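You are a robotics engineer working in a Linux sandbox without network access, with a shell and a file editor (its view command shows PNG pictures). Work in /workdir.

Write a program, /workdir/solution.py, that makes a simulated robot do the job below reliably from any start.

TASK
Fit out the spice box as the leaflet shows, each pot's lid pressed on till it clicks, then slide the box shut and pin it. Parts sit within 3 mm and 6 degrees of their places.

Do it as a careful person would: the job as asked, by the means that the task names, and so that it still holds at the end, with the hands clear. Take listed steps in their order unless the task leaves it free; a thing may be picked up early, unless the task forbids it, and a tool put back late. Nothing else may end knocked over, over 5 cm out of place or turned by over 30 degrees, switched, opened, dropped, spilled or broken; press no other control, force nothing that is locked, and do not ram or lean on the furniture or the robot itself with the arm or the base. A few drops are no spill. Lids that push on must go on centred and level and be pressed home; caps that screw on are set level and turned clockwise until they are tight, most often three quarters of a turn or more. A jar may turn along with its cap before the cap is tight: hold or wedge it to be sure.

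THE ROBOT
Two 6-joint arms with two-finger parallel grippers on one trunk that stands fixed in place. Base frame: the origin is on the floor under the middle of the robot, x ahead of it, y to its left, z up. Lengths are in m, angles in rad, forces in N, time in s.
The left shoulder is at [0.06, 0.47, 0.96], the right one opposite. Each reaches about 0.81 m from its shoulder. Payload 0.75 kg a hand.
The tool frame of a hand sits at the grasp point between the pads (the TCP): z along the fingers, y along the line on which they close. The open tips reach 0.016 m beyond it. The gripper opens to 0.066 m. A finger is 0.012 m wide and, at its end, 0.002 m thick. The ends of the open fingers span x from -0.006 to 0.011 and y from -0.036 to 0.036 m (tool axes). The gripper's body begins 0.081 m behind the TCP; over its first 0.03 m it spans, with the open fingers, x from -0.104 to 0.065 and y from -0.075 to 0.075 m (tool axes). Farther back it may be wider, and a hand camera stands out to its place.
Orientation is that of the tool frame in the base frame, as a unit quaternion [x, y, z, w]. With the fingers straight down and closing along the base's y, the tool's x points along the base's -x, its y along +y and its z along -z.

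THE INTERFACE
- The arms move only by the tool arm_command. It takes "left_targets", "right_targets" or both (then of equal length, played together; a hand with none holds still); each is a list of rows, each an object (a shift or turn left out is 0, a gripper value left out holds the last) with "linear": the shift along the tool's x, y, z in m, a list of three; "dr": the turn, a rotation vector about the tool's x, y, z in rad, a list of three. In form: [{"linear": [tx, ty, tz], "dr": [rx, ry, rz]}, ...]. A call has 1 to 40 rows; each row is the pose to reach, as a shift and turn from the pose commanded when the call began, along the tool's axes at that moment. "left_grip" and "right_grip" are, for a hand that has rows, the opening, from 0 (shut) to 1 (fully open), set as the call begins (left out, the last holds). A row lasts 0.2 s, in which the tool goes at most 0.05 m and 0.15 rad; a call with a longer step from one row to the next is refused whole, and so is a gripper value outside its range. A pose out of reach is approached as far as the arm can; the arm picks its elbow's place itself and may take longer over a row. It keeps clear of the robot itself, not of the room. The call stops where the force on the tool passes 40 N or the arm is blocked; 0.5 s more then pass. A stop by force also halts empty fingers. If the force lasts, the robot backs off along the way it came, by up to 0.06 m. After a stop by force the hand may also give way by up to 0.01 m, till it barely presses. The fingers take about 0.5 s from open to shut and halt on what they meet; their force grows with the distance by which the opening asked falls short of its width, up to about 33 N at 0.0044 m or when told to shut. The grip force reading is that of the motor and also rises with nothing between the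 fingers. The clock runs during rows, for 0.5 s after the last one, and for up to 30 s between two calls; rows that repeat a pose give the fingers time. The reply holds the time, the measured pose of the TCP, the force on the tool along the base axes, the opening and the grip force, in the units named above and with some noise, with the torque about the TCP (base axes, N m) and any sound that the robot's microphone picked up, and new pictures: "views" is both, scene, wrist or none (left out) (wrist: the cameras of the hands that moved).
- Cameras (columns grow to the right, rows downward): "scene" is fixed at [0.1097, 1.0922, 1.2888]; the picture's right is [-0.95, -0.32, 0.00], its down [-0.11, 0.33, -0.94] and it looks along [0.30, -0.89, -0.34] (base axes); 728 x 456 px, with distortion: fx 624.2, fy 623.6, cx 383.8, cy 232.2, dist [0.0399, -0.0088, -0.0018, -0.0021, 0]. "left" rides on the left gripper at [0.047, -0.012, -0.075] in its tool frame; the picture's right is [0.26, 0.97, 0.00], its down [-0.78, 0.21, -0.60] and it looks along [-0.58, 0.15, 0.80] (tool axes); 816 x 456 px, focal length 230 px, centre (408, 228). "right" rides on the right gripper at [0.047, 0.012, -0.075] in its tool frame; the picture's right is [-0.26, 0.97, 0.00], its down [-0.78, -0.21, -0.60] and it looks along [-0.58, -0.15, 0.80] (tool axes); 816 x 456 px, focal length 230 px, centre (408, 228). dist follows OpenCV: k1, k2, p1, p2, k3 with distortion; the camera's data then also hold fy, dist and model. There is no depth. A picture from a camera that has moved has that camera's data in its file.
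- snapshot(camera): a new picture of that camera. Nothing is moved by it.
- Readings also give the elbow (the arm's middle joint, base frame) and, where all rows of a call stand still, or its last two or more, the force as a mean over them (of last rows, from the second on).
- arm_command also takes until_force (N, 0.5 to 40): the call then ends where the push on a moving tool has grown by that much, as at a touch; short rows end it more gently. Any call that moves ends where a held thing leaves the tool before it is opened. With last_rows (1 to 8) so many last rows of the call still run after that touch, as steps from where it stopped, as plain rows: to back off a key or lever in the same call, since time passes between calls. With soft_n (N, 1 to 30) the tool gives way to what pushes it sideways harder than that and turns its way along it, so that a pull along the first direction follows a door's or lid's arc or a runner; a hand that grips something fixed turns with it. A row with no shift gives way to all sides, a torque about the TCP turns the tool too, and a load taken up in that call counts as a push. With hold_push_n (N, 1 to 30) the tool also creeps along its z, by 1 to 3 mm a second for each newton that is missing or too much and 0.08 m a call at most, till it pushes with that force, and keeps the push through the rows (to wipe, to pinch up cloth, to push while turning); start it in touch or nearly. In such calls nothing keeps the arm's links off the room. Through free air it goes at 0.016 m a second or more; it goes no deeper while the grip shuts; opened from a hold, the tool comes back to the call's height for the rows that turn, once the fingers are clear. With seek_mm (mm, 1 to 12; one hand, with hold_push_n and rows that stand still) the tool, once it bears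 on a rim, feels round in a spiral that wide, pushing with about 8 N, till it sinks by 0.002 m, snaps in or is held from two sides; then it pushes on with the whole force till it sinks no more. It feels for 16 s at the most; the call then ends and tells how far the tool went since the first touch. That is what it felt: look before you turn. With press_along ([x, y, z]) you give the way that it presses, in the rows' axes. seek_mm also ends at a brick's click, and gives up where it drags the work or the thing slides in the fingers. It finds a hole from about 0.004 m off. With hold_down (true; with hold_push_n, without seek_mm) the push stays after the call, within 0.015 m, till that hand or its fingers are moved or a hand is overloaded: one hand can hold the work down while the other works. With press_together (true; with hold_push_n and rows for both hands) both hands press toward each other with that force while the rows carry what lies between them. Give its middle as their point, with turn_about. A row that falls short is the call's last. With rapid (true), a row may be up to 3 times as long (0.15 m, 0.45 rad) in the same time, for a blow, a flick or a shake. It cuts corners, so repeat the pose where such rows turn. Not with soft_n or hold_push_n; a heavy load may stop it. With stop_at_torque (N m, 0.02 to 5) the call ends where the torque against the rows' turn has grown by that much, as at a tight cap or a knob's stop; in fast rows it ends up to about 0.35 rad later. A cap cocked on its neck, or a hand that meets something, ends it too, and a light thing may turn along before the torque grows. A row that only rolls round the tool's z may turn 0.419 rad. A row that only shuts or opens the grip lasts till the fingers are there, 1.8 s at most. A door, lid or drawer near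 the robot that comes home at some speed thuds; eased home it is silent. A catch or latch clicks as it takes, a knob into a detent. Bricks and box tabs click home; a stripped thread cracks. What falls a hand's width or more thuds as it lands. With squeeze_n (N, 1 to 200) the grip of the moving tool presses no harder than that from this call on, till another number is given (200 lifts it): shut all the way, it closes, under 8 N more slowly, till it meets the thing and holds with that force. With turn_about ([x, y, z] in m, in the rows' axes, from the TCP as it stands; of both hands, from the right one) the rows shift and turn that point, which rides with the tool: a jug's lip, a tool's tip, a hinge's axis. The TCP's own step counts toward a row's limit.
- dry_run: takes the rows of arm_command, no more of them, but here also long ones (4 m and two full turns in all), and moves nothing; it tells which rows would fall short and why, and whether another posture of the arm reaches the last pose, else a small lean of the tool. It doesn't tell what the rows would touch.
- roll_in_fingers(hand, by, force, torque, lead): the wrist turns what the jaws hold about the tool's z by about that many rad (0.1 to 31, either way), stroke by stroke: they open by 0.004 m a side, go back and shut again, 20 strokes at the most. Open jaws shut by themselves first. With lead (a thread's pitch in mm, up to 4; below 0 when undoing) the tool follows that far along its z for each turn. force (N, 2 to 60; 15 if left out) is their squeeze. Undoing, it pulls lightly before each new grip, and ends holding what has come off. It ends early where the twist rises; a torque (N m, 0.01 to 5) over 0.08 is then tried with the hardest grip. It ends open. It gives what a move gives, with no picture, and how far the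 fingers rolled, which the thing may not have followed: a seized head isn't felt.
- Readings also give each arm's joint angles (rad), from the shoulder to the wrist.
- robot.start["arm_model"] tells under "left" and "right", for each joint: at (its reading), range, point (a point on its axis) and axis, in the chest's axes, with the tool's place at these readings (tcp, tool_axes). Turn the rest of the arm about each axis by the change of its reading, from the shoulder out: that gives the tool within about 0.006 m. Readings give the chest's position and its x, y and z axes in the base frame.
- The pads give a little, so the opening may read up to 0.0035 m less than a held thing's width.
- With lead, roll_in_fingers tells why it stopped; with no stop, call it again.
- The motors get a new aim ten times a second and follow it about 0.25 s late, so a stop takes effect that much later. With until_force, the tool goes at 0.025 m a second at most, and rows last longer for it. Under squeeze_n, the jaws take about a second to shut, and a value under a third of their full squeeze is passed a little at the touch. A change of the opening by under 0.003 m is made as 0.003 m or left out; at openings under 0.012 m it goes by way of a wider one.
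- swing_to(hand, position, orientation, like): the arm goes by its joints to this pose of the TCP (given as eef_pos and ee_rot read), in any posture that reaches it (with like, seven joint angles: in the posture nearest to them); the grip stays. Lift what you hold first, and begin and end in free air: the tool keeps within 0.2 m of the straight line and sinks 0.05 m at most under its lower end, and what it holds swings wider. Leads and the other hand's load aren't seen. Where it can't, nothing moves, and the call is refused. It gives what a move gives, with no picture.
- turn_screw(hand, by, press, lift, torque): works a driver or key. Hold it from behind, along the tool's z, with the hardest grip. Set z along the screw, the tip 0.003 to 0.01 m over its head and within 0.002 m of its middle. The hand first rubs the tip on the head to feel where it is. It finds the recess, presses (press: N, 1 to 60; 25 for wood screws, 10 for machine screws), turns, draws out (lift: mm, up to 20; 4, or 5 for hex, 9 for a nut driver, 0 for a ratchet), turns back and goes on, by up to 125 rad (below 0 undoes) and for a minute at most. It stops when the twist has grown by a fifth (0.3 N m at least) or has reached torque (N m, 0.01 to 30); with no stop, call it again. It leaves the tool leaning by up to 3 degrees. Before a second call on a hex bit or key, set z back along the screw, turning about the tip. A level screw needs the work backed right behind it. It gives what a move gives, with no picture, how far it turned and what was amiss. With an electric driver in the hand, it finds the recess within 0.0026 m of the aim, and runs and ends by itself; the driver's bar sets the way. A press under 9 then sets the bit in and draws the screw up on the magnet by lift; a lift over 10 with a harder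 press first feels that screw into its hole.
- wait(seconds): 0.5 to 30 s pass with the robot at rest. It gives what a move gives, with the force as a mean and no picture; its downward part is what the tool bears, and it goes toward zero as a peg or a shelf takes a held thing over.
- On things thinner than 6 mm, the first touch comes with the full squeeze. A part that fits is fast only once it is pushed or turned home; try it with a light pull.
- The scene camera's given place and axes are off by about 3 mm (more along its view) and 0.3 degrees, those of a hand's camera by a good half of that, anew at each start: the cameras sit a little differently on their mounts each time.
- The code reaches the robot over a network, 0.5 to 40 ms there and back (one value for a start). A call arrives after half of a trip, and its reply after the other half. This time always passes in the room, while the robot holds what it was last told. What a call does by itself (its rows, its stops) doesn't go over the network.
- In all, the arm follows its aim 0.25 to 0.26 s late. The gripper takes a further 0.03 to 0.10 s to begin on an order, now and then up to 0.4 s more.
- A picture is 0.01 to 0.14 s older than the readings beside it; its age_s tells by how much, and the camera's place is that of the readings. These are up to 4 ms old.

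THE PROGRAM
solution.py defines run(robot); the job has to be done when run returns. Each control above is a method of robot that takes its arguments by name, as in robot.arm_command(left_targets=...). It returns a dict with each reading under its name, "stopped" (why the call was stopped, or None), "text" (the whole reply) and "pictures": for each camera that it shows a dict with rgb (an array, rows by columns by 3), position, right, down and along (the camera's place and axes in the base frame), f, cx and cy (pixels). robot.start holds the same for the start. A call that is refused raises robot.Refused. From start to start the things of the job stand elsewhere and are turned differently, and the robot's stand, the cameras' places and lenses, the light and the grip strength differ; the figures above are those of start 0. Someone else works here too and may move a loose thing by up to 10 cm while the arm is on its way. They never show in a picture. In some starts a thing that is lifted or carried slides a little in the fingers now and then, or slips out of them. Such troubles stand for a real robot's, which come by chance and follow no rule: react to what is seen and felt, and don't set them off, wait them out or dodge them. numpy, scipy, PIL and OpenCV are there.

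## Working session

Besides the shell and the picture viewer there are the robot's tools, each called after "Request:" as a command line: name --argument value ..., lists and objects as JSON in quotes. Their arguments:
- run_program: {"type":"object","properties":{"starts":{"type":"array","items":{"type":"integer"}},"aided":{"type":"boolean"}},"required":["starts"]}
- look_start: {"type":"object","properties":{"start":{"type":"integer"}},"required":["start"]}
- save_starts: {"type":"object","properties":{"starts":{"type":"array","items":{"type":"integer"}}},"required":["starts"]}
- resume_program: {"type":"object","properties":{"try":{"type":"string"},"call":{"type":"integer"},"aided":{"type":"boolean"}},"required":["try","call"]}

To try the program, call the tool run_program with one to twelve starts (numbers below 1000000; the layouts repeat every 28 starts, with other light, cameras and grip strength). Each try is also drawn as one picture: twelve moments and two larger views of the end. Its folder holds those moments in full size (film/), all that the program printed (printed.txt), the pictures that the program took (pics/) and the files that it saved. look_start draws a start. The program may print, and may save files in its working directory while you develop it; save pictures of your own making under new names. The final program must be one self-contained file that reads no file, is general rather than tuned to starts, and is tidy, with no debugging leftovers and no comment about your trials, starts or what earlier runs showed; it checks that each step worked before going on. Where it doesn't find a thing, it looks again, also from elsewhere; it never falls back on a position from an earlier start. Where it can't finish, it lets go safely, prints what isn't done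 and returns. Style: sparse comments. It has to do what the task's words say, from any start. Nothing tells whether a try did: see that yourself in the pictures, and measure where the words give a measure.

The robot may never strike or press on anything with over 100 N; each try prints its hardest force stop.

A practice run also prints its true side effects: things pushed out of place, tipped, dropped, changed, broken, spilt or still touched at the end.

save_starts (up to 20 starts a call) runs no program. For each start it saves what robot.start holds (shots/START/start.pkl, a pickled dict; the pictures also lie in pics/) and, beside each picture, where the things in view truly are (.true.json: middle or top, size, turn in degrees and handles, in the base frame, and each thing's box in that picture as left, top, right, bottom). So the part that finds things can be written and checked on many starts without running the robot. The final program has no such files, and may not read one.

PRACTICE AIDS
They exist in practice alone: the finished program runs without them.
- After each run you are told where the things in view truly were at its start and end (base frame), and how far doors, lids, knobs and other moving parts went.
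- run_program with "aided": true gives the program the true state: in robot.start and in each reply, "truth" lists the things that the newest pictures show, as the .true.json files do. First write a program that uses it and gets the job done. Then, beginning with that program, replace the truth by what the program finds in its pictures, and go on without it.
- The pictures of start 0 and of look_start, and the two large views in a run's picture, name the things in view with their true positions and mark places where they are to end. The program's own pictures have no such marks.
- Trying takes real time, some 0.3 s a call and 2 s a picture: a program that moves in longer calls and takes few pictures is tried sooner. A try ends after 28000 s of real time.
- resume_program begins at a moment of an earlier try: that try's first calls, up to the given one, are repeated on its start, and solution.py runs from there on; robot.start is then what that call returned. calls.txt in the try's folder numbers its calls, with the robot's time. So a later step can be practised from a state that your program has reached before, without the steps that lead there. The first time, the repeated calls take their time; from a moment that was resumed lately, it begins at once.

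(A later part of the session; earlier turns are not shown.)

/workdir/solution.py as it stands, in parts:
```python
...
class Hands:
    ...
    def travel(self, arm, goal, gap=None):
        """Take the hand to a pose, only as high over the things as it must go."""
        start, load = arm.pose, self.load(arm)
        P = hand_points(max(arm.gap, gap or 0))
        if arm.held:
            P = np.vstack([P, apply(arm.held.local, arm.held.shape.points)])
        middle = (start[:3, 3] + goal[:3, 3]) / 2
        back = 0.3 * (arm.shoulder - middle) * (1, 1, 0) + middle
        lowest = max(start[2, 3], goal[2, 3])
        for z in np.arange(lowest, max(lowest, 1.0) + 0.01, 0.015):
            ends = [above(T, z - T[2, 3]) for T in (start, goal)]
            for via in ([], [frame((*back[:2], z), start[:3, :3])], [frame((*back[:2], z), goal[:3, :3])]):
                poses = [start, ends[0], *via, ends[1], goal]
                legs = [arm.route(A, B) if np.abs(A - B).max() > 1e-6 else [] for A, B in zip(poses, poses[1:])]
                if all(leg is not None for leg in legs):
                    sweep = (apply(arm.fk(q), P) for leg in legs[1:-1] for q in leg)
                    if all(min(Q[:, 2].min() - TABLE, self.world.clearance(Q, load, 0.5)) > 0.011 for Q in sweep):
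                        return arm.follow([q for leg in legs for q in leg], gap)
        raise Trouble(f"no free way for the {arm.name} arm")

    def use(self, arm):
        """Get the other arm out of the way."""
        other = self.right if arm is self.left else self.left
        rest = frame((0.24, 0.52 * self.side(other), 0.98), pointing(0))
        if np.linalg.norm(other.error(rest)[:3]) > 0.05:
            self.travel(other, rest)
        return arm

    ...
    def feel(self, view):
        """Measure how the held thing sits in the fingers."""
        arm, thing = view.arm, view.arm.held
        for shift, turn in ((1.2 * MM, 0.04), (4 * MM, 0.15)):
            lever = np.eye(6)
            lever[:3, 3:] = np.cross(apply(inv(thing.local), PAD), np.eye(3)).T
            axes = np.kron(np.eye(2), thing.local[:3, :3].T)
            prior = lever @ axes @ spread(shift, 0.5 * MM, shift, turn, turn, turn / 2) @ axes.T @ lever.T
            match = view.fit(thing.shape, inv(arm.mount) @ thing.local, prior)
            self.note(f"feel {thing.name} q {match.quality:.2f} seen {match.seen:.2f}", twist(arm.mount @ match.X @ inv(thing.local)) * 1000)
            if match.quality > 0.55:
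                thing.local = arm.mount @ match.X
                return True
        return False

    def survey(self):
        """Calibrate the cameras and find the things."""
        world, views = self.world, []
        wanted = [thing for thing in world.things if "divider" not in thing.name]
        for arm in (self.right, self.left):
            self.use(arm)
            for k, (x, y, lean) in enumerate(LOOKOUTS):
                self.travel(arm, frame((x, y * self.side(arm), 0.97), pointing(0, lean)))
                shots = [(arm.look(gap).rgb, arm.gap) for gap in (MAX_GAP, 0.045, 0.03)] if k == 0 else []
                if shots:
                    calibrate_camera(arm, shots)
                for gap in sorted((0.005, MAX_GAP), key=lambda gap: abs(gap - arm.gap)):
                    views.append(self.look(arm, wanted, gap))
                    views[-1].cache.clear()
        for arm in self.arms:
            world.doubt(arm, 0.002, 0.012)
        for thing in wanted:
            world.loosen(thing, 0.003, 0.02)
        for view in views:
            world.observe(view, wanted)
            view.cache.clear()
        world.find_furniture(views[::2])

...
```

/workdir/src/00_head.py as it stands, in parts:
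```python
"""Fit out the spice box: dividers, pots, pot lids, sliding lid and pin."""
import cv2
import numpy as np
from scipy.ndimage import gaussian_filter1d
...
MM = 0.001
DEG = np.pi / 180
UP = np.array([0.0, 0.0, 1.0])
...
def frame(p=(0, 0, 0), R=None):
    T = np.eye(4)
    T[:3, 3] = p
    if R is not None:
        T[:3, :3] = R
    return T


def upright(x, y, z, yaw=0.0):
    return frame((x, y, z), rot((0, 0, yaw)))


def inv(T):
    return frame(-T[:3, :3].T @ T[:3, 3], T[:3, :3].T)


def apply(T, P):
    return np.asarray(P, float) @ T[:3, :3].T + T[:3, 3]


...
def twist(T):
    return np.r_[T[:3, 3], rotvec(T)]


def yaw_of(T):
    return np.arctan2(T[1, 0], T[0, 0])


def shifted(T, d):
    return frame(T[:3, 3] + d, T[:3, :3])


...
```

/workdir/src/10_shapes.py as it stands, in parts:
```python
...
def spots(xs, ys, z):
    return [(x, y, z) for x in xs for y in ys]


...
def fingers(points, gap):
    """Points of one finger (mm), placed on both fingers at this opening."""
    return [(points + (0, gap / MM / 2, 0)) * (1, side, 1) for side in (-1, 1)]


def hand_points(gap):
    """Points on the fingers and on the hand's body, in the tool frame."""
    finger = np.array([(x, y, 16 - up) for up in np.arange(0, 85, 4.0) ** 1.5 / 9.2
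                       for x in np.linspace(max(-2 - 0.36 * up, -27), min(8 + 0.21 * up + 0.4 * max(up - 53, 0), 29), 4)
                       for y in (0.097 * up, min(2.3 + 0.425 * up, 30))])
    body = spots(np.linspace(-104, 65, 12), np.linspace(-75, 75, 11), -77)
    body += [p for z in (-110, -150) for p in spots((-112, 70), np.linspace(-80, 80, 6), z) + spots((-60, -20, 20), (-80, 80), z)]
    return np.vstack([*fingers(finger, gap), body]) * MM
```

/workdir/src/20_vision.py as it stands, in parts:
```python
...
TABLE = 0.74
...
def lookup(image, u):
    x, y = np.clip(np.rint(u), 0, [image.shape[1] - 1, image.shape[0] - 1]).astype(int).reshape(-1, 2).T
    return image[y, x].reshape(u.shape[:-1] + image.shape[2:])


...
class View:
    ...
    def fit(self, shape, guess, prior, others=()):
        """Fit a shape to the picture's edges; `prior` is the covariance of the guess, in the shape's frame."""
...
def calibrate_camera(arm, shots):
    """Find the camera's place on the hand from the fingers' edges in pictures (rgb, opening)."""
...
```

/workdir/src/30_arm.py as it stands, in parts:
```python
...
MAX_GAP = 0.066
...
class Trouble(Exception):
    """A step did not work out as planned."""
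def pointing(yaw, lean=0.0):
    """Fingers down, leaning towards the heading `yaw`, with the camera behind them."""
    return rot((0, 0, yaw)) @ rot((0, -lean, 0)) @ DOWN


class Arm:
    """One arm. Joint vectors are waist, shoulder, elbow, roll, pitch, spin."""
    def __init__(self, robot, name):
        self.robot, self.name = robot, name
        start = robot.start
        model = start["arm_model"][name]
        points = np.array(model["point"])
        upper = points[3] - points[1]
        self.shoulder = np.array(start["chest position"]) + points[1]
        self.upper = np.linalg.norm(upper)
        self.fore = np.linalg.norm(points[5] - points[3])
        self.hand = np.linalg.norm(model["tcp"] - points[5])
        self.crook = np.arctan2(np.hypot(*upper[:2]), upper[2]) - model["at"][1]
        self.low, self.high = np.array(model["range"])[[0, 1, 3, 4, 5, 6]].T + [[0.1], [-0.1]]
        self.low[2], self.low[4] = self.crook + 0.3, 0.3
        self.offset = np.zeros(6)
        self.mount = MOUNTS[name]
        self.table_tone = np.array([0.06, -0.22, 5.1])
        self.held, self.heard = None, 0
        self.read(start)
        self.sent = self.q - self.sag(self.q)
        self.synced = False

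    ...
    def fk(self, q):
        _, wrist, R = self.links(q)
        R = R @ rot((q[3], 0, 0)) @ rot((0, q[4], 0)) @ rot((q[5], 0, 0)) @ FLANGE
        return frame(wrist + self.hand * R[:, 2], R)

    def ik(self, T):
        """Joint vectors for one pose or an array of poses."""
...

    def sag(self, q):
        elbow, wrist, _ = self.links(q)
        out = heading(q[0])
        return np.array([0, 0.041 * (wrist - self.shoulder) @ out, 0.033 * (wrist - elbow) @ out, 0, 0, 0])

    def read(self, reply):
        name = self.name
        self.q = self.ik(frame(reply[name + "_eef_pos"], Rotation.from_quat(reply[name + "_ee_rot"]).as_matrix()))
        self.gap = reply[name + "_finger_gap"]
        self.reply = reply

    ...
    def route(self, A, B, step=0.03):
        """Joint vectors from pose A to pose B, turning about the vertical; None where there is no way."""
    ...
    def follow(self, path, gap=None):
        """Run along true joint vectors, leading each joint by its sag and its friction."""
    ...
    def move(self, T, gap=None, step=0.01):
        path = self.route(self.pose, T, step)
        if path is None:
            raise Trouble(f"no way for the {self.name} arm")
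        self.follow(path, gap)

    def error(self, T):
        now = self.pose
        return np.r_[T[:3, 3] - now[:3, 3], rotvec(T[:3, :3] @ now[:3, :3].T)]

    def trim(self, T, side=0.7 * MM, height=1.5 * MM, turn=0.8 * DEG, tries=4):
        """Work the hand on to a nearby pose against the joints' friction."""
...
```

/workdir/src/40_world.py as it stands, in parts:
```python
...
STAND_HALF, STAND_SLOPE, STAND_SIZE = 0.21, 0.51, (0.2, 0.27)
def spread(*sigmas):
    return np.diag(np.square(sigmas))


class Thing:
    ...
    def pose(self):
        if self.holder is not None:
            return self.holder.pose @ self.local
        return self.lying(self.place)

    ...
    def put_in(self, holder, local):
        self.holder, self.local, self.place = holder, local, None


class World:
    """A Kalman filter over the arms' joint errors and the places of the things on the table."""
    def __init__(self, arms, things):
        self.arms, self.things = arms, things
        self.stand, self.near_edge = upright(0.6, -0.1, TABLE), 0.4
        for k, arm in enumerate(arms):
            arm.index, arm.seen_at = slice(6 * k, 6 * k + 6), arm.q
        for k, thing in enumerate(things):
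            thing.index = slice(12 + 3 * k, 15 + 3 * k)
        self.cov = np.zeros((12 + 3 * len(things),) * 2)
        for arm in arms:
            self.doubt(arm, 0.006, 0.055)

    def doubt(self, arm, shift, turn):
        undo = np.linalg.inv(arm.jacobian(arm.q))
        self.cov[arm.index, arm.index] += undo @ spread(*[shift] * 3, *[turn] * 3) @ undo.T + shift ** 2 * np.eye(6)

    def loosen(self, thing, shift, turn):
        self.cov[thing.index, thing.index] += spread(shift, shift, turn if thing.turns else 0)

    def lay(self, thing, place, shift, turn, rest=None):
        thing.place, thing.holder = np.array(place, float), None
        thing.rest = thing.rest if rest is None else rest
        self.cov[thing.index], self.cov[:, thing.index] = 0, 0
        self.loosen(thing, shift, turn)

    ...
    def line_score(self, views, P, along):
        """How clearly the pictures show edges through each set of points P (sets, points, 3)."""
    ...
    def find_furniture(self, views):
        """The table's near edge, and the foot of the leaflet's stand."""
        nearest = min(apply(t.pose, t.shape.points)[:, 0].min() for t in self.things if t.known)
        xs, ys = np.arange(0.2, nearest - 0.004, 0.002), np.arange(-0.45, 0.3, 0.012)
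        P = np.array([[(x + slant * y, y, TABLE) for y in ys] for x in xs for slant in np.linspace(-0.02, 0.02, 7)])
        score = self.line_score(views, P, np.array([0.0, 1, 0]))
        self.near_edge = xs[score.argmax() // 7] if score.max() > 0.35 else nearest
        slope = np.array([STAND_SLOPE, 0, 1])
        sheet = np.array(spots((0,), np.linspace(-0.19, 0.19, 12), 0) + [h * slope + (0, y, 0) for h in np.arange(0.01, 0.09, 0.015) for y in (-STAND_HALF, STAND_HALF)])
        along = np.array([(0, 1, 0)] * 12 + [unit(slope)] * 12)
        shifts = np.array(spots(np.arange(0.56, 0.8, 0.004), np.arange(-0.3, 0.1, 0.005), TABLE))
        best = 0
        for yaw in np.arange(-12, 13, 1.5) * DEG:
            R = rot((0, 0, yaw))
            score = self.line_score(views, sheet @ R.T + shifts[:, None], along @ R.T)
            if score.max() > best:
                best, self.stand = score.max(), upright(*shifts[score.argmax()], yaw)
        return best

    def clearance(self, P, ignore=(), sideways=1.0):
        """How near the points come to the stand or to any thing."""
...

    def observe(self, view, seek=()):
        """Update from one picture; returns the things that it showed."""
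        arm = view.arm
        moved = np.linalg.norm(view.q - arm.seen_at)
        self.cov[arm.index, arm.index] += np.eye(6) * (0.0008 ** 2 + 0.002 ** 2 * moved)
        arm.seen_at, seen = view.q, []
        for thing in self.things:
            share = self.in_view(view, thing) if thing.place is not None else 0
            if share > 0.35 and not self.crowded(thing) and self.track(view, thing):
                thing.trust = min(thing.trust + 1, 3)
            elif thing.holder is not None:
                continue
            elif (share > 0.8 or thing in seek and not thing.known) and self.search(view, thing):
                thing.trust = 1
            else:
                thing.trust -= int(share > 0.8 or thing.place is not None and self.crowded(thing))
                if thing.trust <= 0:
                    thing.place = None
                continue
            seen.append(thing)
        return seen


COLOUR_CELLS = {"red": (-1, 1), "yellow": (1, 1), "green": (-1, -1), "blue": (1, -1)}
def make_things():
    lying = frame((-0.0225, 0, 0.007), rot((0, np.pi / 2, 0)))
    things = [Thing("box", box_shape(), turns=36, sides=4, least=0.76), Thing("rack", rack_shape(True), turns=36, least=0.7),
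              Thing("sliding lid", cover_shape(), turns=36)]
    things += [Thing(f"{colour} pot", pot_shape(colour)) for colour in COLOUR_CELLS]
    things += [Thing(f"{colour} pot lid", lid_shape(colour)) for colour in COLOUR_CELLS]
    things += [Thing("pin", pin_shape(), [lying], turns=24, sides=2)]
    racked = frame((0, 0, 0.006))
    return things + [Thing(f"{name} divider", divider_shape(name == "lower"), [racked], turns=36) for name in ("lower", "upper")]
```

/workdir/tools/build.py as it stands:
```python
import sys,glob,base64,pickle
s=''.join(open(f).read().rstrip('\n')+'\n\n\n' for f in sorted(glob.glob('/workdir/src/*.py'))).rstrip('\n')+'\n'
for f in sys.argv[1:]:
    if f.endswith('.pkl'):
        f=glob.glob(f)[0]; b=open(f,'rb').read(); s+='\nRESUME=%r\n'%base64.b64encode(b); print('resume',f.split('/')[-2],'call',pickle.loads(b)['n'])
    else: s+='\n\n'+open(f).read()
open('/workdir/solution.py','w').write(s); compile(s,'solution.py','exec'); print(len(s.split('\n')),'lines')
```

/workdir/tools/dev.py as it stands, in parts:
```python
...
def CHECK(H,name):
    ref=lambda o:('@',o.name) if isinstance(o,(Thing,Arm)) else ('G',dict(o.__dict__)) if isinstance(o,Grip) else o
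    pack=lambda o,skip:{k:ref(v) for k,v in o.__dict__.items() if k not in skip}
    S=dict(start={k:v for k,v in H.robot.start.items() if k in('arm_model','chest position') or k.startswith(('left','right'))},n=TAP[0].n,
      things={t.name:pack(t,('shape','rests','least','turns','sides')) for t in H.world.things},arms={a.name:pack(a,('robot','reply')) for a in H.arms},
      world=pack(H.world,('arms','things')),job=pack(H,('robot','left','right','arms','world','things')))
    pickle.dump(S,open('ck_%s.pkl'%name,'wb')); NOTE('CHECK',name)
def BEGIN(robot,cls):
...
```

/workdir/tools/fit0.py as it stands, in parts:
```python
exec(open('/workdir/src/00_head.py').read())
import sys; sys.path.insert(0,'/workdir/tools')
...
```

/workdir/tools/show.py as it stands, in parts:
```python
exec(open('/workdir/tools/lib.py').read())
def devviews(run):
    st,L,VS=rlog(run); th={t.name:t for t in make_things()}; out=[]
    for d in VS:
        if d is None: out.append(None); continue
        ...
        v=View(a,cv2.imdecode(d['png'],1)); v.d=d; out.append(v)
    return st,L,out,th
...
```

View /workdir/v/a.png

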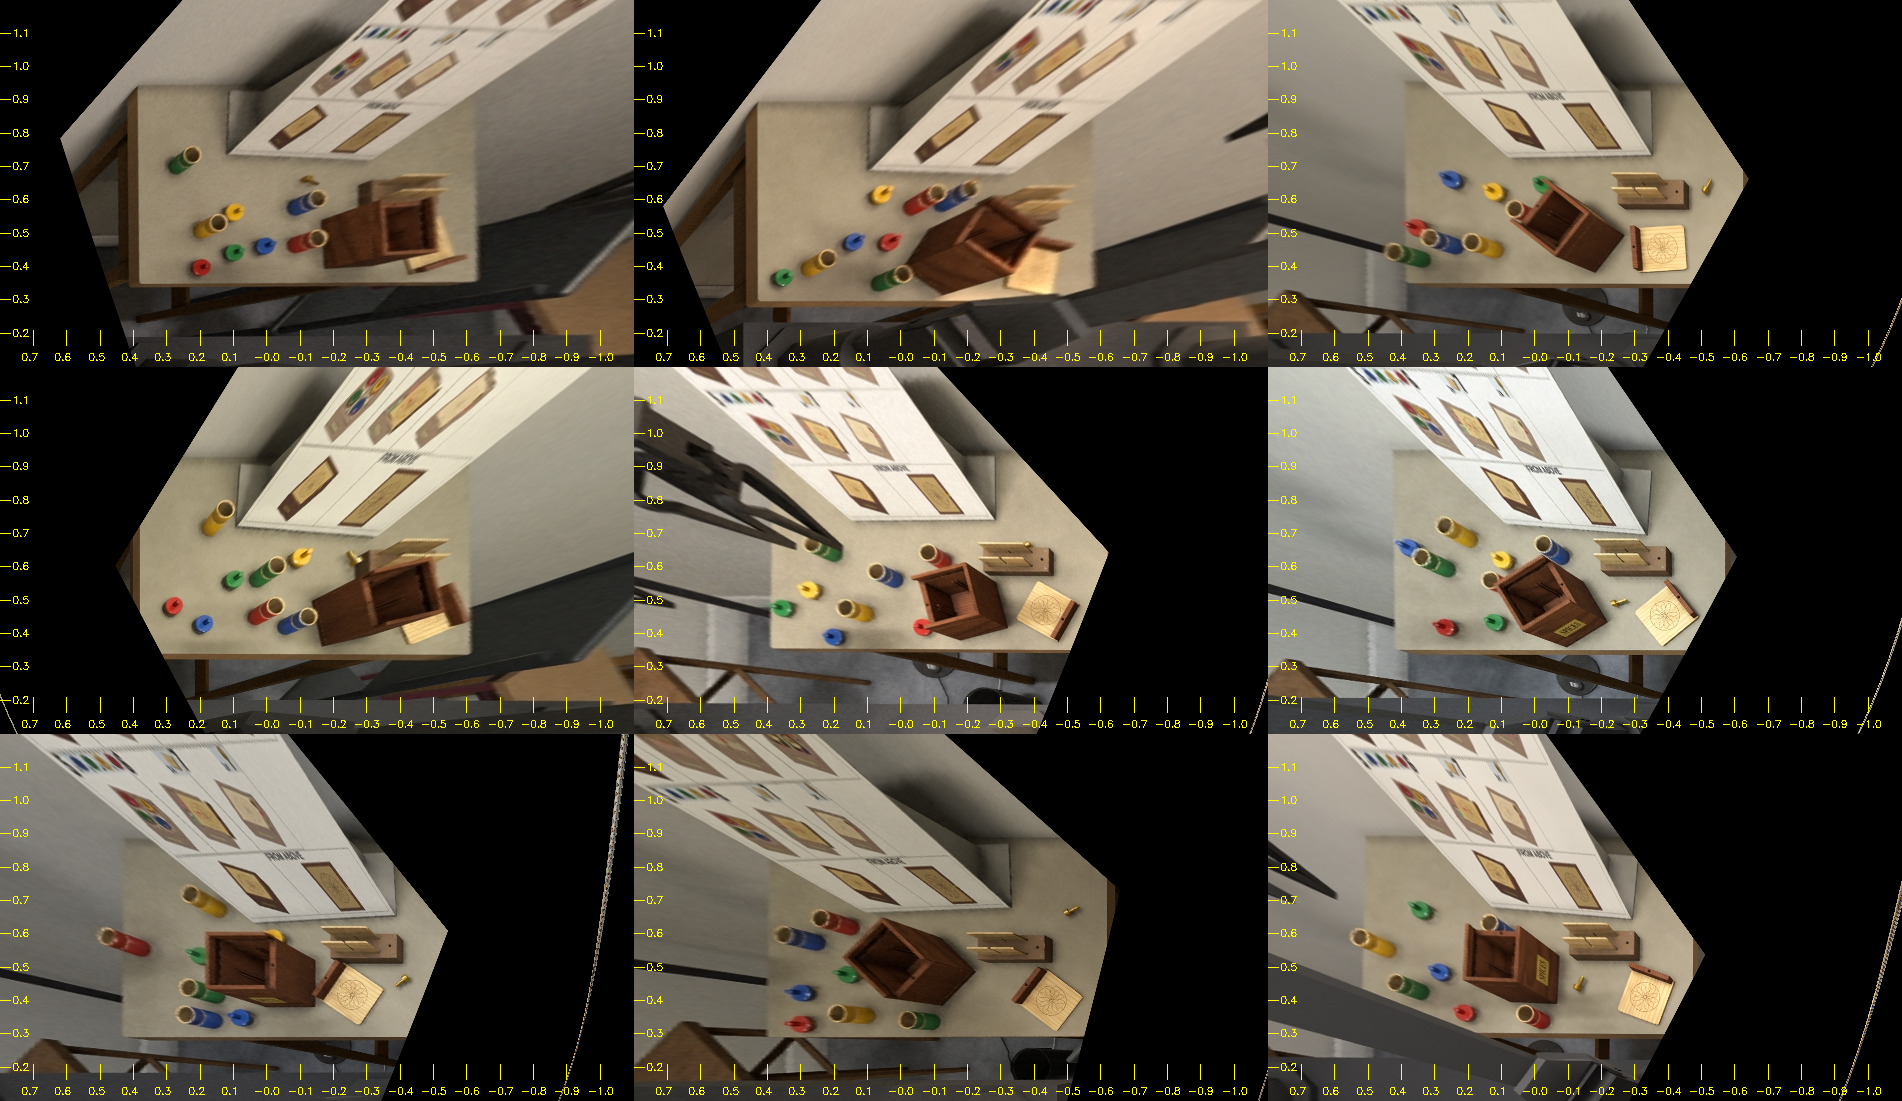

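```bash
cd /workdir && python3 - <<'E'
p='src/00_head.py'; s=open(p).read()
s=s.replace("import cv2\n","from functools import lru_cache\n\nimport cv2\n")
open(p,'w').write(s)
p='src/10_shapes.py'; s=open(p).read()
s=s.replace("def hand_points(gap):","@lru_cache(64)\ndef hand_points(gap):")
open(p,'w').write(s)
p='src/40_world.py'; s=open(p).read()
old=s[s.index("        nearest = min(apply(t.pose"):s.index("        slope = np.array([STAND_SLOPE")]
new='''        outermost = np.vstack([apply(t.pose, t.shape.points) for t in self.things if t.known]).min(0)
        for k, first, run in ((0, 0.2, np.arange(-0.45, 0.3, 0.012)), (1, -0.7, np.arange(0.38, 0.62, 0.008))):
            across, along = np.eye(3)[[k, 1 - k]]
            tried = np.arange(first, outermost[k] - 0.004, 0.002)
            P = [np.outer(run - run.mean(), along + slant * across) + run.mean() * along + at * across + TABLE * UP
                 for at in tried for slant in np.linspace(-0.02, 0.02, 7)]
            score = self.line_score(views, np.array(P), along)
            self.corner[k] = tried[score.argmax() // 7] if score.max() > 0.35 else outermost[k]
'''
s=s.replace(old,new).replace("self.stand, self.near_edge = upright(0.6, -0.1, TABLE), 0.4","self.stand, self.corner = upright(0.6, -0.1, TABLE), np.array([0.4, -0.4])")
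s=s.replace('''"""The table's near edge, and the foot of the leaflet's stand."""''','''"""The table's near right corner, and the foot of the leaflet's stand."""''')
s=s.replace('''    def observe(self, view''','''    def elbow_room(self, shape, poses, ignore):
        """For each pose, the distance from the shape's footprint to the other things; below 0 off the table."""
        origin, cell = np.array([0.15, -0.75]), 0.002
        free = np.ones((750, 400), np.uint8)
        outlines = [apply(t.pose, t.shape.points) for t in self.things if t.known and t not in ignore]
        for P in [apply(self.stand, spots((0, STAND_SIZE[0]), (-STAND_HALF, STAND_HALF), 0)), *outlines]:
            cv2.fillConvexPoly(free, cv2.convexHull(np.int32(np.rint((P[:, :2] - origin) / cell))), 0)
        distance = cv2.distanceTransform(free, cv2.DIST_L2, 5) * cell
        P = np.unique(np.rint(shape.points / 0.008), axis=0) * 0.008
        P = np.vstack([P, (P + shape.middle) / 2])
        P = (P @ np.swapaxes(poses[..., :3, :3], -1, -2) + poses[..., None, :3, 3])[..., :2]
        return np.where((P - self.corner).min((-1, -2)) > 0.008, lookup(distance, (P - origin) / cell).min(-1), -1)

    def observe(self, view''')
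open(p,'w').write(s)
E
cat > src/50_hands.py <<'E'
# ---------------------------------------------------------------- looking, taking and putting

PAD = np.array([3, 0, 13]) * MM
HOVER = 0.04
TURNS = np.array([upright(0, 0, 0, k * np.pi / 12) for k in range(24)])
LOOKOUTS = [(0.35, 0.1, 0), (0.42, 0.1, 0.25), (0.52, 0.15, 0.4), (0.55, 0.42, 0.4), (0.43, 0.42, 0.25), (0.33, 0.33, 0)]


def above(T, height):
    return shifted(T, height * UP)


class Grip:
    """A hand pose in a thing's frame. Lengths in mm: the width held, the openings to come and to go with, the room needed."""

    def __init__(self, point, yaw, lean, width, opening, release, cost=0.0, rest=np.eye(4), tight=2.5):
        R = pointing(yaw, lean)
        self.tool = inv(rest) @ frame(np.array(point) * MM - R @ PAD, R)
        self.width, self.opening, self.release, self.tight = np.array([width, opening, release, tight]) * MM
        self.cost = cost + abs(lean)


class Hands:
    def __init__(self, robot):
        self.robot = robot
        self.left, self.right = self.arms = [Arm(robot, "left"), Arm(robot, "right")]
        self.world = World(self.arms, make_things())
        self.things = {thing.name: thing for thing in self.world.things}

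    def side(self, arm):
        return 1 if arm is self.left else -1

    def family(self, thing):
        return [t for t in self.world.things if thing and (t is thing or t.holder is thing)]

    def travel(self, arm, goal, gap=None):
        """Take the hand to a pose, only as high over the things as it must go."""
        start, load = arm.pose, self.family(arm.held)
        P = hand_points(max(arm.gap, gap or 0))
        if arm.held:
            P = np.vstack([P, apply(arm.held.local, arm.held.shape.points)])
        middle = (start[:3, 3] + goal[:3, 3]) / 2
        back = 0.3 * (arm.shoulder - middle) * (1, 1, 0) + middle
        lowest = max(start[2, 3], goal[2, 3])
        for z in np.arange(lowest, max(lowest, 1.0) + 0.01, 0.015):
            ends = [above(T, z - T[2, 3]) for T in (start, goal)]
            for via in ([], [frame((*back[:2], z), start[:3, :3])], [frame((*back[:2], z), goal[:3, :3])]):
                poses = [start, ends[0], *via, ends[1], goal]
                legs = [arm.route(A, B) if np.abs(A - B).max() > 1e-6 else [] for A, B in zip(poses, poses[1:])]
                if all(leg is not None for leg in legs):
                    sweep = (apply(arm.fk(q), P) for leg in legs[1:-1] for q in leg)
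                    if all(min(Q[:, 2].min() - TABLE, self.world.clearance(Q, load, 0.5)) > 0.011 for Q in sweep):
                        return arm.follow([q for leg in legs for q in leg], gap)
        raise Trouble(f"no free way for the {arm.name} arm")

    def use(self, arm):
        """Get the other arm out of the way."""
        other = self.right if arm is self.left else self.left
        rest = frame((0.24, 0.52 * self.side(other), 0.98), pointing(0))
        if np.linalg.norm(other.error(rest)[:3]) > 0.05:
            self.travel(other, rest)
        return arm

    def look(self, arm, seek=(), gap=None):
        view = arm.look(gap)
        view.felt = arm.held and self.feel(view)
        view.seen = self.world.observe(view, seek)
        return view

    def feel(self, view):
        """Measure how the held thing sits in the fingers."""
        arm, thing = view.arm, view.arm.held
        lever = np.eye(6)
        lever[:3, 3:] = np.cross(apply(inv(arm.taken), PAD), np.eye(3)).T
        lever = lever @ np.kron(np.eye(2), arm.taken[:3, :3].T)
        plays = spread(1.2 * MM, 0.5 * MM, 1.2 * MM, 0.02, 0.03, 0.02), spread(5 * MM, 1.5 * MM, 5 * MM, 0.05, 0.15, 0.05)
        firm, slid = (view.fit(thing.shape, inv(arm.mount) @ arm.taken, lever @ play @ lever.T) for play in plays)
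        match = slid if slid.quality > firm.quality + 0.08 else firm
        self.note(f"feel {thing.name} q {firm.quality:.2f} {slid.quality:.2f} seen {match.seen:.2f}", twist(arm.mount @ match.X @ inv(arm.taken)) * 1000)
        if match.quality > 0.55:
            thing.local = arm.mount @ match.X
            arm.taken = thing.local if match is slid else arm.taken
        return match.quality > 0.55

    def survey(self):
        """Calibrate the cameras and find the things."""
        world, views = self.world, []
        wanted = [thing for thing in world.things if "divider" not in thing.name]
        for arm in (self.right, self.left):
            self.use(arm)
            for k, (x, y, lean) in enumerate(LOOKOUTS):
                self.travel(arm, frame((x, y * self.side(arm), 0.97), pointing(0, lean)))
                shots = [(arm.look(gap).rgb, arm.gap) for gap in (MAX_GAP, 0.045, 0.03)] if k == 0 else []
                if shots:
                    calibrate_camera(arm, shots)
                for gap in sorted((0.005, MAX_GAP), key=lambda gap: abs(gap - arm.gap)):
                    views.append(self.look(arm, wanted, gap))
                    views[-1].cache.clear()
        for arm in self.arms:
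            world.doubt(arm, 0.002, 0.012)
        for thing in wanted:
            world.loosen(thing, 0.003, 0.02)
        for view in views:
            world.observe(view, wanted)
            view.cache.clear()
        world.find_furniture(views[::2])

    def best_pose(self, arm, thing, grip, poses, costs, gap):
        """Of some poses of a thing, the cheapest at which the hand has room with this grip."""
        P, ignore, best = hand_points(gap), self.family(thing), (np.inf, None)
        for k in np.argsort(costs)[:120]:
            if costs[k] >= best[0]:
                break
            Q = apply(poses[k] @ grip.tool, P)
            room = min(self.world.clearance(Q + h * UP, ignore) for h in (0, 0.015, 0.035, 0.06))
            if room > grip.tight and Q[:, 2].min() > TABLE + 1 * MM:
                best = min(best, (costs[k] + 100 * max(0.01 - room, 0), k), key=lambda entry: entry[0])
        return best

    def plan(self, arm, thing, grips, goals, costs=0.0):
        """The cheapest way to take a thing and put it at one of the goals: cost, grip, and the goal's number."""
        starts = thing.pose @ (TURNS if not thing.turns else TURNS[:1])
        tools = np.array([grip.tool for grip in grips])[:, None]
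        takes, puts = arm.strain(starts @ tools), arm.strain(goals @ tools) + costs
        bounds, best = takes.min(1) + puts.min(1) + [grip.cost for grip in grips], (np.inf, None, None)
        for k in np.argsort(bounds):
            grip = grips[k]
            if bounds[k] >= best[0]:
                break
            take, start = self.best_pose(arm, thing, grip, starts, takes[k], grip.opening)
            if take + puts[k].min() + grip.cost < best[0]:
                put, goal = self.best_pose(arm, thing, grip, goals, puts[k], grip.release)
                if take + put + grip.cost < best[0]:
                    best = (take + put + grip.cost, (grip, TURNS[start]), goal)
        return best

    def take(self, arm, thing, grip, turn):
        """Pick a thing up; False if it is not where it was thought to be."""
        self.use(arm)
        thing.rest = thing.rest @ turn
        planned = thing.pose
        self.travel(arm, above(planned @ grip.tool, HOVER), grip.opening)
        for height in (0.018, 0.0):
            view = self.look(arm, [thing])
            self.note("take", thing.name, [t.name for t in view.seen], twist(inv(planned) @ thing.pose) * 1000 if thing.known else None)
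            if thing not in view.seen or np.abs(twist(inv(planned) @ thing.pose) / np.repeat([0.006, 0.12], 3)).max() > 1:
                return False
            T = above(thing.pose @ grip.tool, height)
            arm.move(T, step=0.007)
            arm.trim(T, height=(1 if height == 0 else 3) * MM)
        self.note("err", arm.error(T) * 1000)
        arm.taken = inv(arm.pose) @ thing.pose
        arm.taken[1, 3] -= apply(arm.taken @ grip.tool, PAD)[1]
        arm.grip(0, 5)
        self.note("gap", arm.gap, arm.error(T) * 1000)
        thing.put_in(arm, arm.taken)
        arm.held, arm.hold = thing, grip
        return True

    def hand_for(self, arm, T, height=0.0):
        """The hand's pose that holds the thing this high above the pose T."""
        return above(T, height) @ inv(arm.held.local)

    def let_go(self, arm, holder=None):
        thing, T = arm.held, arm.held.pose
        arm.grip(arm.hold.release, 5)
        arm.held, thing.trust = None, 2
        if holder:
            thing.put_in(holder, inv(holder.pose) @ T)
        else:
            thing.rest = thing.rests[0]
            base = T @ inv(thing.rest)
            self.world.lay(thing, (*base[:2, 3], yaw_of(base)), 0.002, 0.04)
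        arm.move(above(arm.pose, HOVER), step=0.015)

    def put_down(self, arm, T):
        arm.move(above(arm.pose, 0.02))
        self.look(arm)
        self.travel(arm, self.hand_for(arm, T, 0.02))
        self.look(arm)
        arm.move(self.hand_for(arm, T, 0.008))
        arm.trim(self.hand_for(arm, T, 0.008), 2 * MM, 2 * MM, 1.5 * DEG)
        arm.move(self.hand_for(arm, T, -0.001), step=0.005)
        self.let_go(arm)

    def note(self, *words):
        pass
E
python3 - <<'E'
p='/workdir/src/30_arm.py'; s=open(p).read()
s=s.replace('''    def sag(self, q):''','''    def strain(self, T):
        """A cost for working at this pose and coming to it from above; infinite out of reach."""
        room = np.minimum(self.room(T), self.room(T + np.outer(np.r_[UP, 0], (0, 0, 0, 0.07))))
        q = self.ik(T)
        return np.where(room > 0, 3 * np.maximum(0.4 - room, 0) + 0.05 * np.abs(q[..., 5]) + 0.1 * np.abs(q[..., 3]), np.inf)

    def sag(self, q):''')
s=s.replace("self.held, self.heard = None, 0","self.held = self.hold = self.taken = None\n        self.heard = 0")
open(p,'w').write(s)
E
cat > src/60_job.py <<'E'
# ---------------------------------------------------------------- the job

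LEANS = (0, 0.15, 0.3, 0.45, 0.6, 0.75, 0.9, 1.0)
FLIPS = (0, np.pi)


def box_grips():
    walls = [((x, y, 50), 0) for x in (-22, 17) for y in (-66.5, 66.5)] + [((-69, y, 50), np.pi / 2) for y in (-20, 20)]
    return [Grip(point, yaw + flip, lean, 9, 30, 22) for point, yaw in walls for flip in FLIPS for lean in LEANS[:5]]


def divider_grips():
    return [Grip((x, 0, 29), flip, lean, 4, 20, 12, abs(x) * 0.01) for x in (-32, -20, 20, 32) for flip in FLIPS for lean in LEANS[:4]]


def rim_grips():
    return [Grip((0, y, 28), 0, lean, 4, 16, 9, tight=0.5) for y in (-23, 23) for lean in LEANS[:2]]


def pot_grips():
    return [Grip((0, 0, 17), 0, lean, 50, 66, 62) for lean in LEANS]


def knob_grips(leans=LEANS):
    return [Grip((0, 0, 13 + 3 * np.cos(lean) + 5 * np.sin(lean)), 0, lean, 14, 30, 20, tight=1.5) for lean in leans]


def cell(colour, z):
    x, y = COLOUR_CELLS[colour]
    return upright(-0.0025 + 0.032 * x, 0.032 * y, z)


class Job(Hands):
    def bring(self, thing, carries, grips):
        """Move a thing to a free spot where the right hand can take it with one of the grips."""
        xs, ys = self.world.corner[0] + np.arange(0.04, 0.25, 0.02), np.arange(self.world.corner[1] + 0.04, 0.12, 0.02)
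        poses = np.array([upright(x, y, TABLE) for x in xs for y in ys])[:, None] @ TURNS[::2] @ thing.rests[0]
        room = self.world.elbow_room(thing.shape, poses, [thing])
        ease = (self.right.strain(poses[:, :, None] @ [grip.tool for grip in grips]) + [grip.cost for grip in grips]).min(2)
        costs = 2 * (ease if thing.turns else ease.min(1, keepdims=True)) + 40 * np.maximum(0.04 - room, 0)
        costs += np.linalg.norm(poses[..., :3, 3] - thing.pose[:3, 3], axis=-1)
        usable = (room > 0.012) & np.isfinite(costs)
        plans = [(self.plan(arm, thing, carries, poses[usable], costs[usable]), arm) for arm in self.arms]
        (cost, how, goal), arm = min(plans, key=lambda entry: entry[0][0])
        self.note("bring", thing.name, arm.name, cost, how and how[0].cost, how and twist(poses[usable][goal]) * 1000)
        if how is None:
            raise Trouble(f"the {thing.name} is out of reach")
        if self.take(arm, thing, *how):
            self.put_down(arm, poses[usable][goal])

    def fetch(self, thing, carries, grips, seats):
        """Get a thing into the right hand; returns the seat in the box that it is to go to."""
        for _ in range(5):
            cost, how, goal = self.plan(self.right, thing, grips, self.things["box"].pose @ seats)
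            self.note("plan", thing.name, cost, how and how[0].cost)
            if how is None:
                self.bring(thing, carries, grips)
            elif self.take(self.right, thing, *how):
                return seats[goal]
        raise Trouble(f"could not take the {thing.name}")

    def descend(self, seat, heights):
        arm, box = self.right, self.things["box"]
        arm.move(above(arm.pose, 0.025))
        self.look(arm)
        self.travel(arm, self.hand_for(arm, box.pose @ seat, heights[0]))
        for height in heights[1:]:
            view = self.look(arm)
            self.note("rel", twist(inv(box.pose @ seat) @ arm.held.pose) * 1000, box in view.seen)
            arm.move(self.hand_for(arm, box.pose @ seat, height), step=0.007)
            if height > 0.002:
                arm.trim(self.hand_for(arm, box.pose @ seat, height), height=3 * MM)
        self.look(arm)
        self.note("rel", twist(inv(box.pose @ seat) @ arm.held.pose) * 1000)

    def set_pot(self, colour):
        pot = self.things[f"{colour} pot"]
        seat = self.fetch(pot, pot_grips(), rim_grips(), cell(colour, 0.0063) @ TURNS)
        self.descend(seat, (0.08, 0.045, 0.01, -0.001))
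        self.let_go(self.right, self.things["box"])
E
cat > exp.py <<'E'
@tapped
def run(robot):
    H=BEGIN(robot,Job); T=H.things; w=H.world; R=H.right; rack=T['rack']; box=T['box']
    w.corner=np.array([.35,-.58])
    for c in COLOUR_CELLS:
        H.set_pot(c); H.look(R); CHECK(H,c)
    H.travel(R,frame((.44,-.22,.9),pointing(0))); H.look(R,gap=MAX_GAP)
E
ls runs/010_start30; python3 tools/build.py tools/dev.py exp.py 'runs/010_start30/ck_upper.pkl'
```

```text
calls.txt
ck_lower.pkl
ck_survey.pkl
ck_upper.pkl
film
film.png
log.pkl
notes.txt
pics
printed.txt
solution.py
resume 010_start30 call 110
1304 lines
```

Request:
resume_program --try "010_start30" --call 110 --aided true

```text
start 30: the program ran to its end; ended at 339 s after 94 calls; force stops 0; side effects: none; picture: runs/011_start30/film.png
truly, at the start (base frame, m): spice box middle [0.458, -0.243, 0.774], turned -88.0 degrees; slotted divider middle [0.585, -0.3, 0.765], turned -90.0 degrees; slotted divider middle [0.625, -0.3, 0.765], turned -90.0 degrees; red spice pot middle [0.447, -0.059, 0.756], turned 107.0 degrees; yellow spice pot middle [0.481, 0.109, 0.756], turned -74.0 degrees; green spice pot middle [0.537, 0.002, 0.756], turned 176.0 degrees; blue spice pot middle [0.4, 0.053, 0.756], turned 136.0 degrees; sliding lid middle [0.481, -0.443, 0.749], turned 84.0 degrees; locking pin middle [0.619, -0.178, 0.747], turned 140.0 degrees; red pot lid middle [0.57, 0.222, 0.751], turned 155.0 degrees; yellow pot lid middle [0.429, 0.264, 0.751], turned -41.0 degrees; green pot lid middle [0.699, 0.26, 0.751], turned -56.0 degrees; blue pot lid middle [0.553, 0.309, 0.751], turned 88.0 degrees
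truly, at the end (base frame, m): spice box middle [0.459, -0.243, 0.774], turned -88.0 degrees; slotted divider middle [0.459, -0.241, 0.765], turned -88.0 degrees; slotted divider middle [0.46, -0.241, 0.765], turned 2.0 degrees; red spice pot middle [0.391, -0.098, 0.756], turned 74.0 degrees; yellow spice pot middle [0.481, 0.109, 0.756], turned -74.0 degrees; green spice pot middle [0.537, 0.002, 0.756], turned 176.0 degrees; blue spice pot middle [0.4, 0.053, 0.756], turned 136.0 degrees; sliding lid middle [0.481, -0.443, 0.749], turned 84.0 degrees; locking pin middle [0.619, -0.178, 0.747], turned 140.0 degrees; red pot lid middle [0.57, 0.222, 0.751], turned 155.0 degrees; yellow pot lid middle [0.429, 0.264, 0.751], turned -41.0 degrees; green pot lid middle [0.699, 0.26, 0.751], turned -56.0 degrees; blue pot lid middle [0.553, 0.309, 0.751], turned 88.0 degrees; leaflet middle [0.778, -0.13, 0.873], turned -96.0 degrees
un
    try: fn(r)
         ~~^^^
  File "solution.py", line 1300, in run
    H.set_pot(c); H.look(R); CHECK(H,c)
    ~~~~~~~~~^^^
  File "solution.py", line 1237, in set_pot
    seat = self.fetch(pot, pot_grips(), rim_grips(), cell(colour, 0.0063) @ TURNS)
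  File "solution.py", line 1219, in fetch
    raise Trouble(f"could not take the {thing.name}")
<run_path>.Trouble: could not take the red pot
```

```bash
cd /workdir && export OMP_NUM_THREADS=1 OPENBLAS_NUM_THREADS=1 && head -24 runs/011_start30/notes.txt; python3 tools/show.py 011_start30 0 1 2 3
```

```text
[110 v-1] plan red pot inf None
[110 v-1] bring red pot right 0.7690882598933546 0.3 [ 390. -100.  740.    0.    0.    0.]
[112 v0] take red pot ['red pot', 'green pot', 'red pot lid', 'green pot lid', 'pin'] [0. 0. 0. 0. 0. 0.]
[116 v1] take red pot ['red pot', 'green pot', 'red pot lid', 'green pot lid'] [0.  0.1 0.  0.  0.  0. ]
[121 v1] err [ 0.5 -0.  -0.5  3.5 -3.2  0.5]
[122 v1] gap 0.0488 [ 0.3 -0.1 -0.9  3.4 -3.3  0.5]
[124 v2] feel red pot q 0.71 0.70 seen 0.76 [  0.4  -0.2   0.   -2.8 -15.9   0.9]
[126 v3] feel red pot q 0.77 0.77 seen 0.77 [  0.5  -0.2   0.3  -1.6 -11.8   0.6]
[130 v3] plan red pot inf None
[130 v3] bring red pot right 0.2532135599363933 0.15 [ 390.  -100.   740.     0.     0.  1047.2]
[132 v4] take red pot ['red pot', 'yellow pot', 'green pot', 'blue pot', 'red pot lid', 'yellow pot lid'] [0.4 0.2 0.  0.  0.  0. ]
[135 v5] take red pot ['red pot', 'yellow pot', 'green pot', 'blue pot', 'red pot lid', 'yellow pot lid'] [0.3 0.2 0.  0.  0.  0. ]
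[136 v5] err [-0.6  0.4  0.5 -0.1  0.5  1.3]
[137 v5] gap 0.0476 [ 0.4  0.6  1.4  1.8 -3.2  3.8]
[139 v6] feel red pot q 0.72 0.72 seen 0.75 [ -0.2  -0.2  -0.9   4.2 -10.3  -0.6]
[141 v7] feel red pot q 0.72 0.73 seen 0.75 [ -0.2  -0.2  -0.9   4.1 -10.2  -0.6]
[145 v7] plan red pot inf None
[145 v7] bring red pot right 0.25446347770148126 0.15 [ 390.  -100.   740.     0.     0.  1047.2]
[147 v8] take red pot ['red pot', 'yellow pot', 'green pot', 'blue pot', 'red pot lid', 'yellow pot lid'] [0.4 0.4 0.  0.  0.  0. ]
[153 v9] take red pot ['red pot', 'yellow pot', 'green pot', 'blue pot', 'red pot lid', 'yellow pot lid'] [0.3 0.3 0.  0.  0.  0. ]
[158 v9] err [ 0.   1.  -0.6  4.   1.5 -2. ]
[159 v9] gap 0.0474 [-0.4  1.6 -0.9  2.1  0.3  2.3]
[161 v10] feel red pot q 0.71 0.71 seen 0.76 [-0.  -0.3 -0.6  3.6 -6.5 -0.1]
[163 v11] feel red pot q 0.72 0.72 seen 0.76 [-0.1 -0.2 -0.6  4.  -6.4 -0.2]
```

View /workdir/v/a.png

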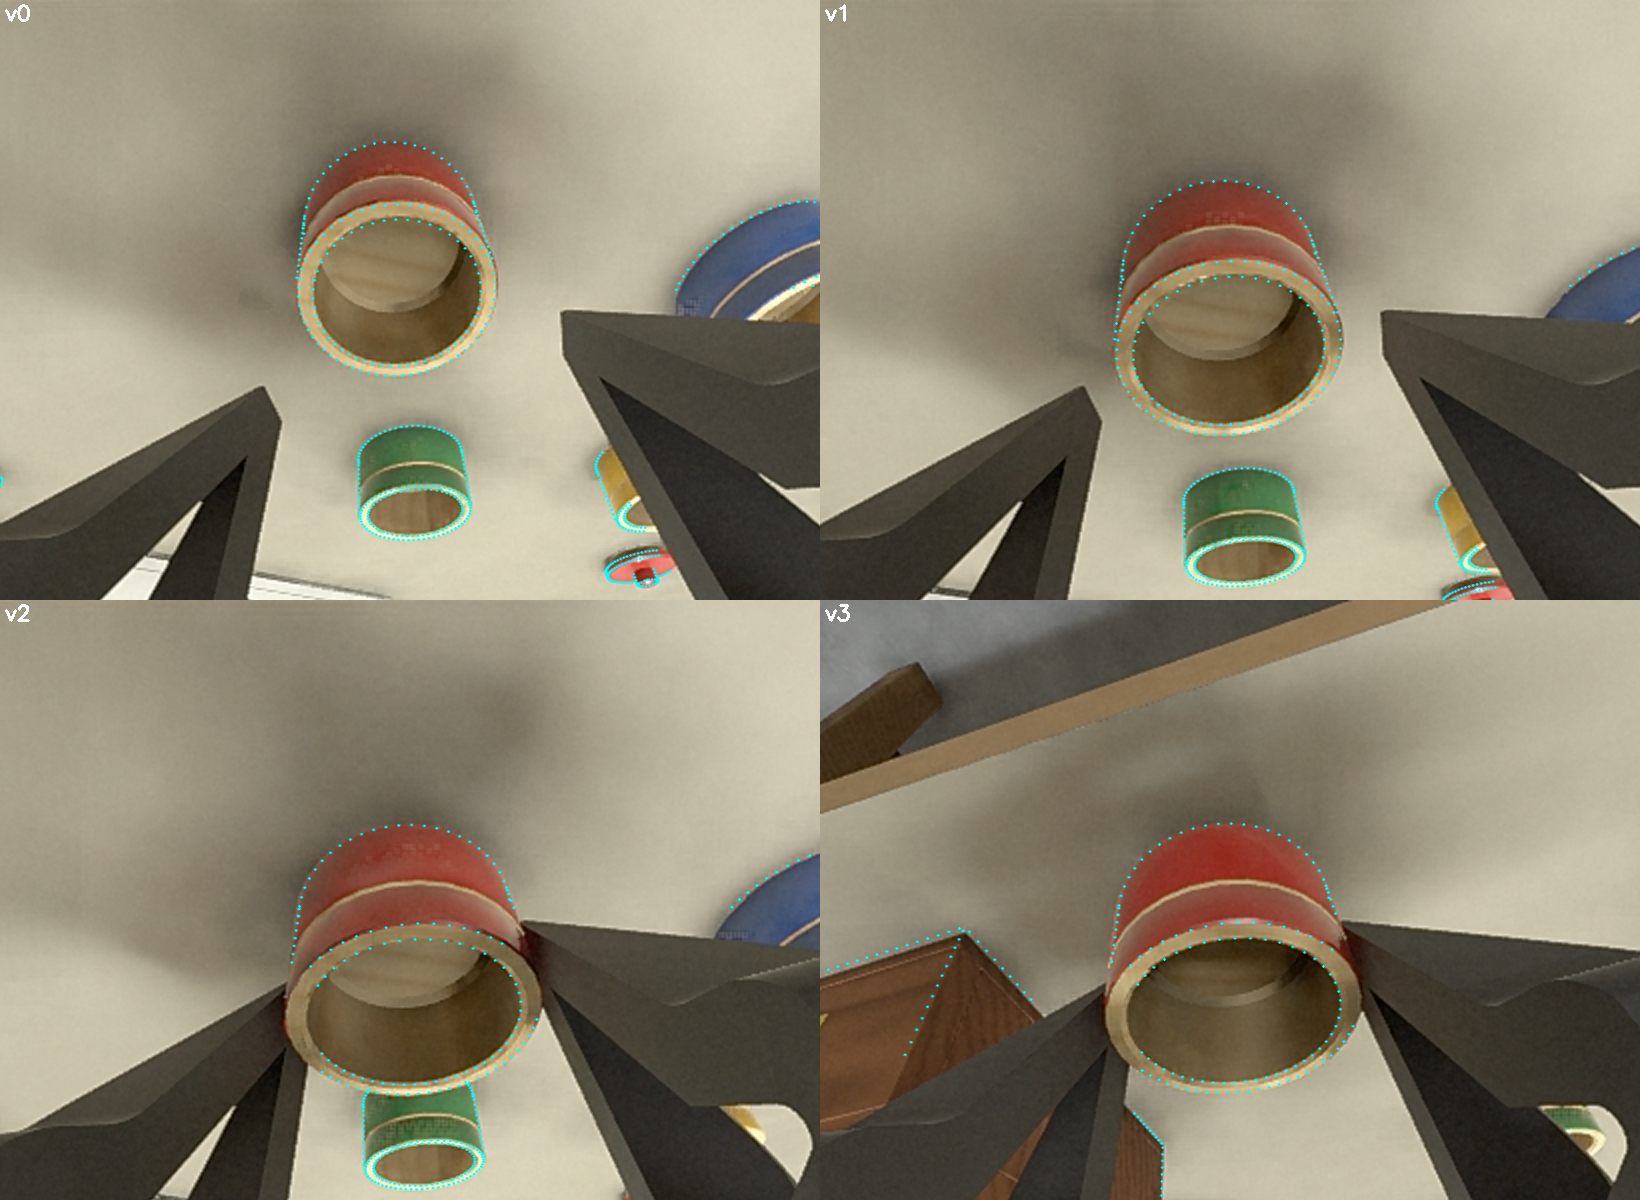

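```bash
cd /workdir && python3 - <<'E'
p='src/60_job.py'; s=open(p).read()
s=s.replace("Grip((0, y, 28), 0, lean, 4, 16, 9, tight=0.5)","Grip((0, y, 28.5), 0, lean, 4, 16, 8, tight=-1)")
s=s.replace('''def cell(colour, z):
    x, y = COLOUR_CELLS[colour]
    return upright(-0.0025 + 0.032 * x, 0.032 * y, z)''','''def cell(colour, z, out=0.032):
    x, y = COLOUR_CELLS[colour]
    return upright(-0.0025 + out * x, out * y, z)''')
s=s.replace("cell(colour, 0.0063) @ TURNS","cell(colour, 0.0063, 0.0335) @ TURNS")
open(p,'w').write(s)
E
python3 tools/build.py tools/dev.py exp.py 'runs/010_start30/ck_upper.pkl'
```

```text
resume 010_start30 call 110
1304 lines
```

Request:
resume_program --try "010_start30" --call 110 --aided true

```text
start 30: the program ran to its end; ended at 465 s after 151 calls; force stops 0; side effects: none; picture: runs/012_start30/film.png
truly, at the start (base frame, m): spice box middle [0.458, -0.243, 0.774], turned -88.0 degrees; slotted divider middle [0.585, -0.3, 0.765], turned -90.0 degrees; slotted divider middle [0.625, -0.3, 0.765], turned -90.0 degrees; red spice pot middle [0.447, -0.059, 0.756], turned 107.0 degrees; yellow spice pot middle [0.481, 0.109, 0.756], turned -74.0 degrees; green spice pot middle [0.537, 0.002, 0.756], turned 176.0 degrees; blue spice pot middle [0.4, 0.053, 0.756], turned 136.0 degrees; sliding lid middle [0.481, -0.443, 0.749], turned 84.0 degrees; locking pin middle [0.619, -0.178, 0.747], turned 140.0 degrees; red pot lid middle [0.57, 0.222, 0.751], turned 155.0 degrees; yellow pot lid middle [0.429, 0.264, 0.751], turned -41.0 degrees; green pot lid middle [0.699, 0.26, 0.751], turned -56.0 degrees; blue pot lid middle [0.553, 0.309, 0.751], turned 88.0 degrees
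truly, at the end (base frame, m): spice box middle [0.46, -0.243, 0.774], turned -88.0 degrees; slotted divider middle [0.459, -0.24, 0.765], turned -88.0 degrees; slotted divider middle [0.46, -0.241, 0.765], turned 2.0 degrees; red spice pot middle [0.491, -0.206, 0.762], turned 107.0 degrees; yellow spice pot middle [0.494, -0.274, 0.762], turned 154.0 degrees; green spice pot middle [0.425, -0.209, 0.762], turned -167.0 degrees; blue spice pot middle [0.427, -0.276, 0.762], turned -118.0 degrees; sliding lid middle [0.481, -0.443, 0.749], turned 84.0 degrees; locking pin middle [0.619, -0.178, 0.747], turned 140.0 degrees; red pot lid middle [0.57, 0.222, 0.751], turned 155.0 degrees; yellow pot lid middle [0.429, 0.264, 0.751], turned -41.0 degrees; green pot lid middle [0.699, 0.26, 0.751], turned -56.0 degrees; blue pot lid middle [0.553, 0.309, 0.751], turned 88.0 degrees; leaflet middle [0.778, -0.13, 0.873], turned -96.0 degrees
```

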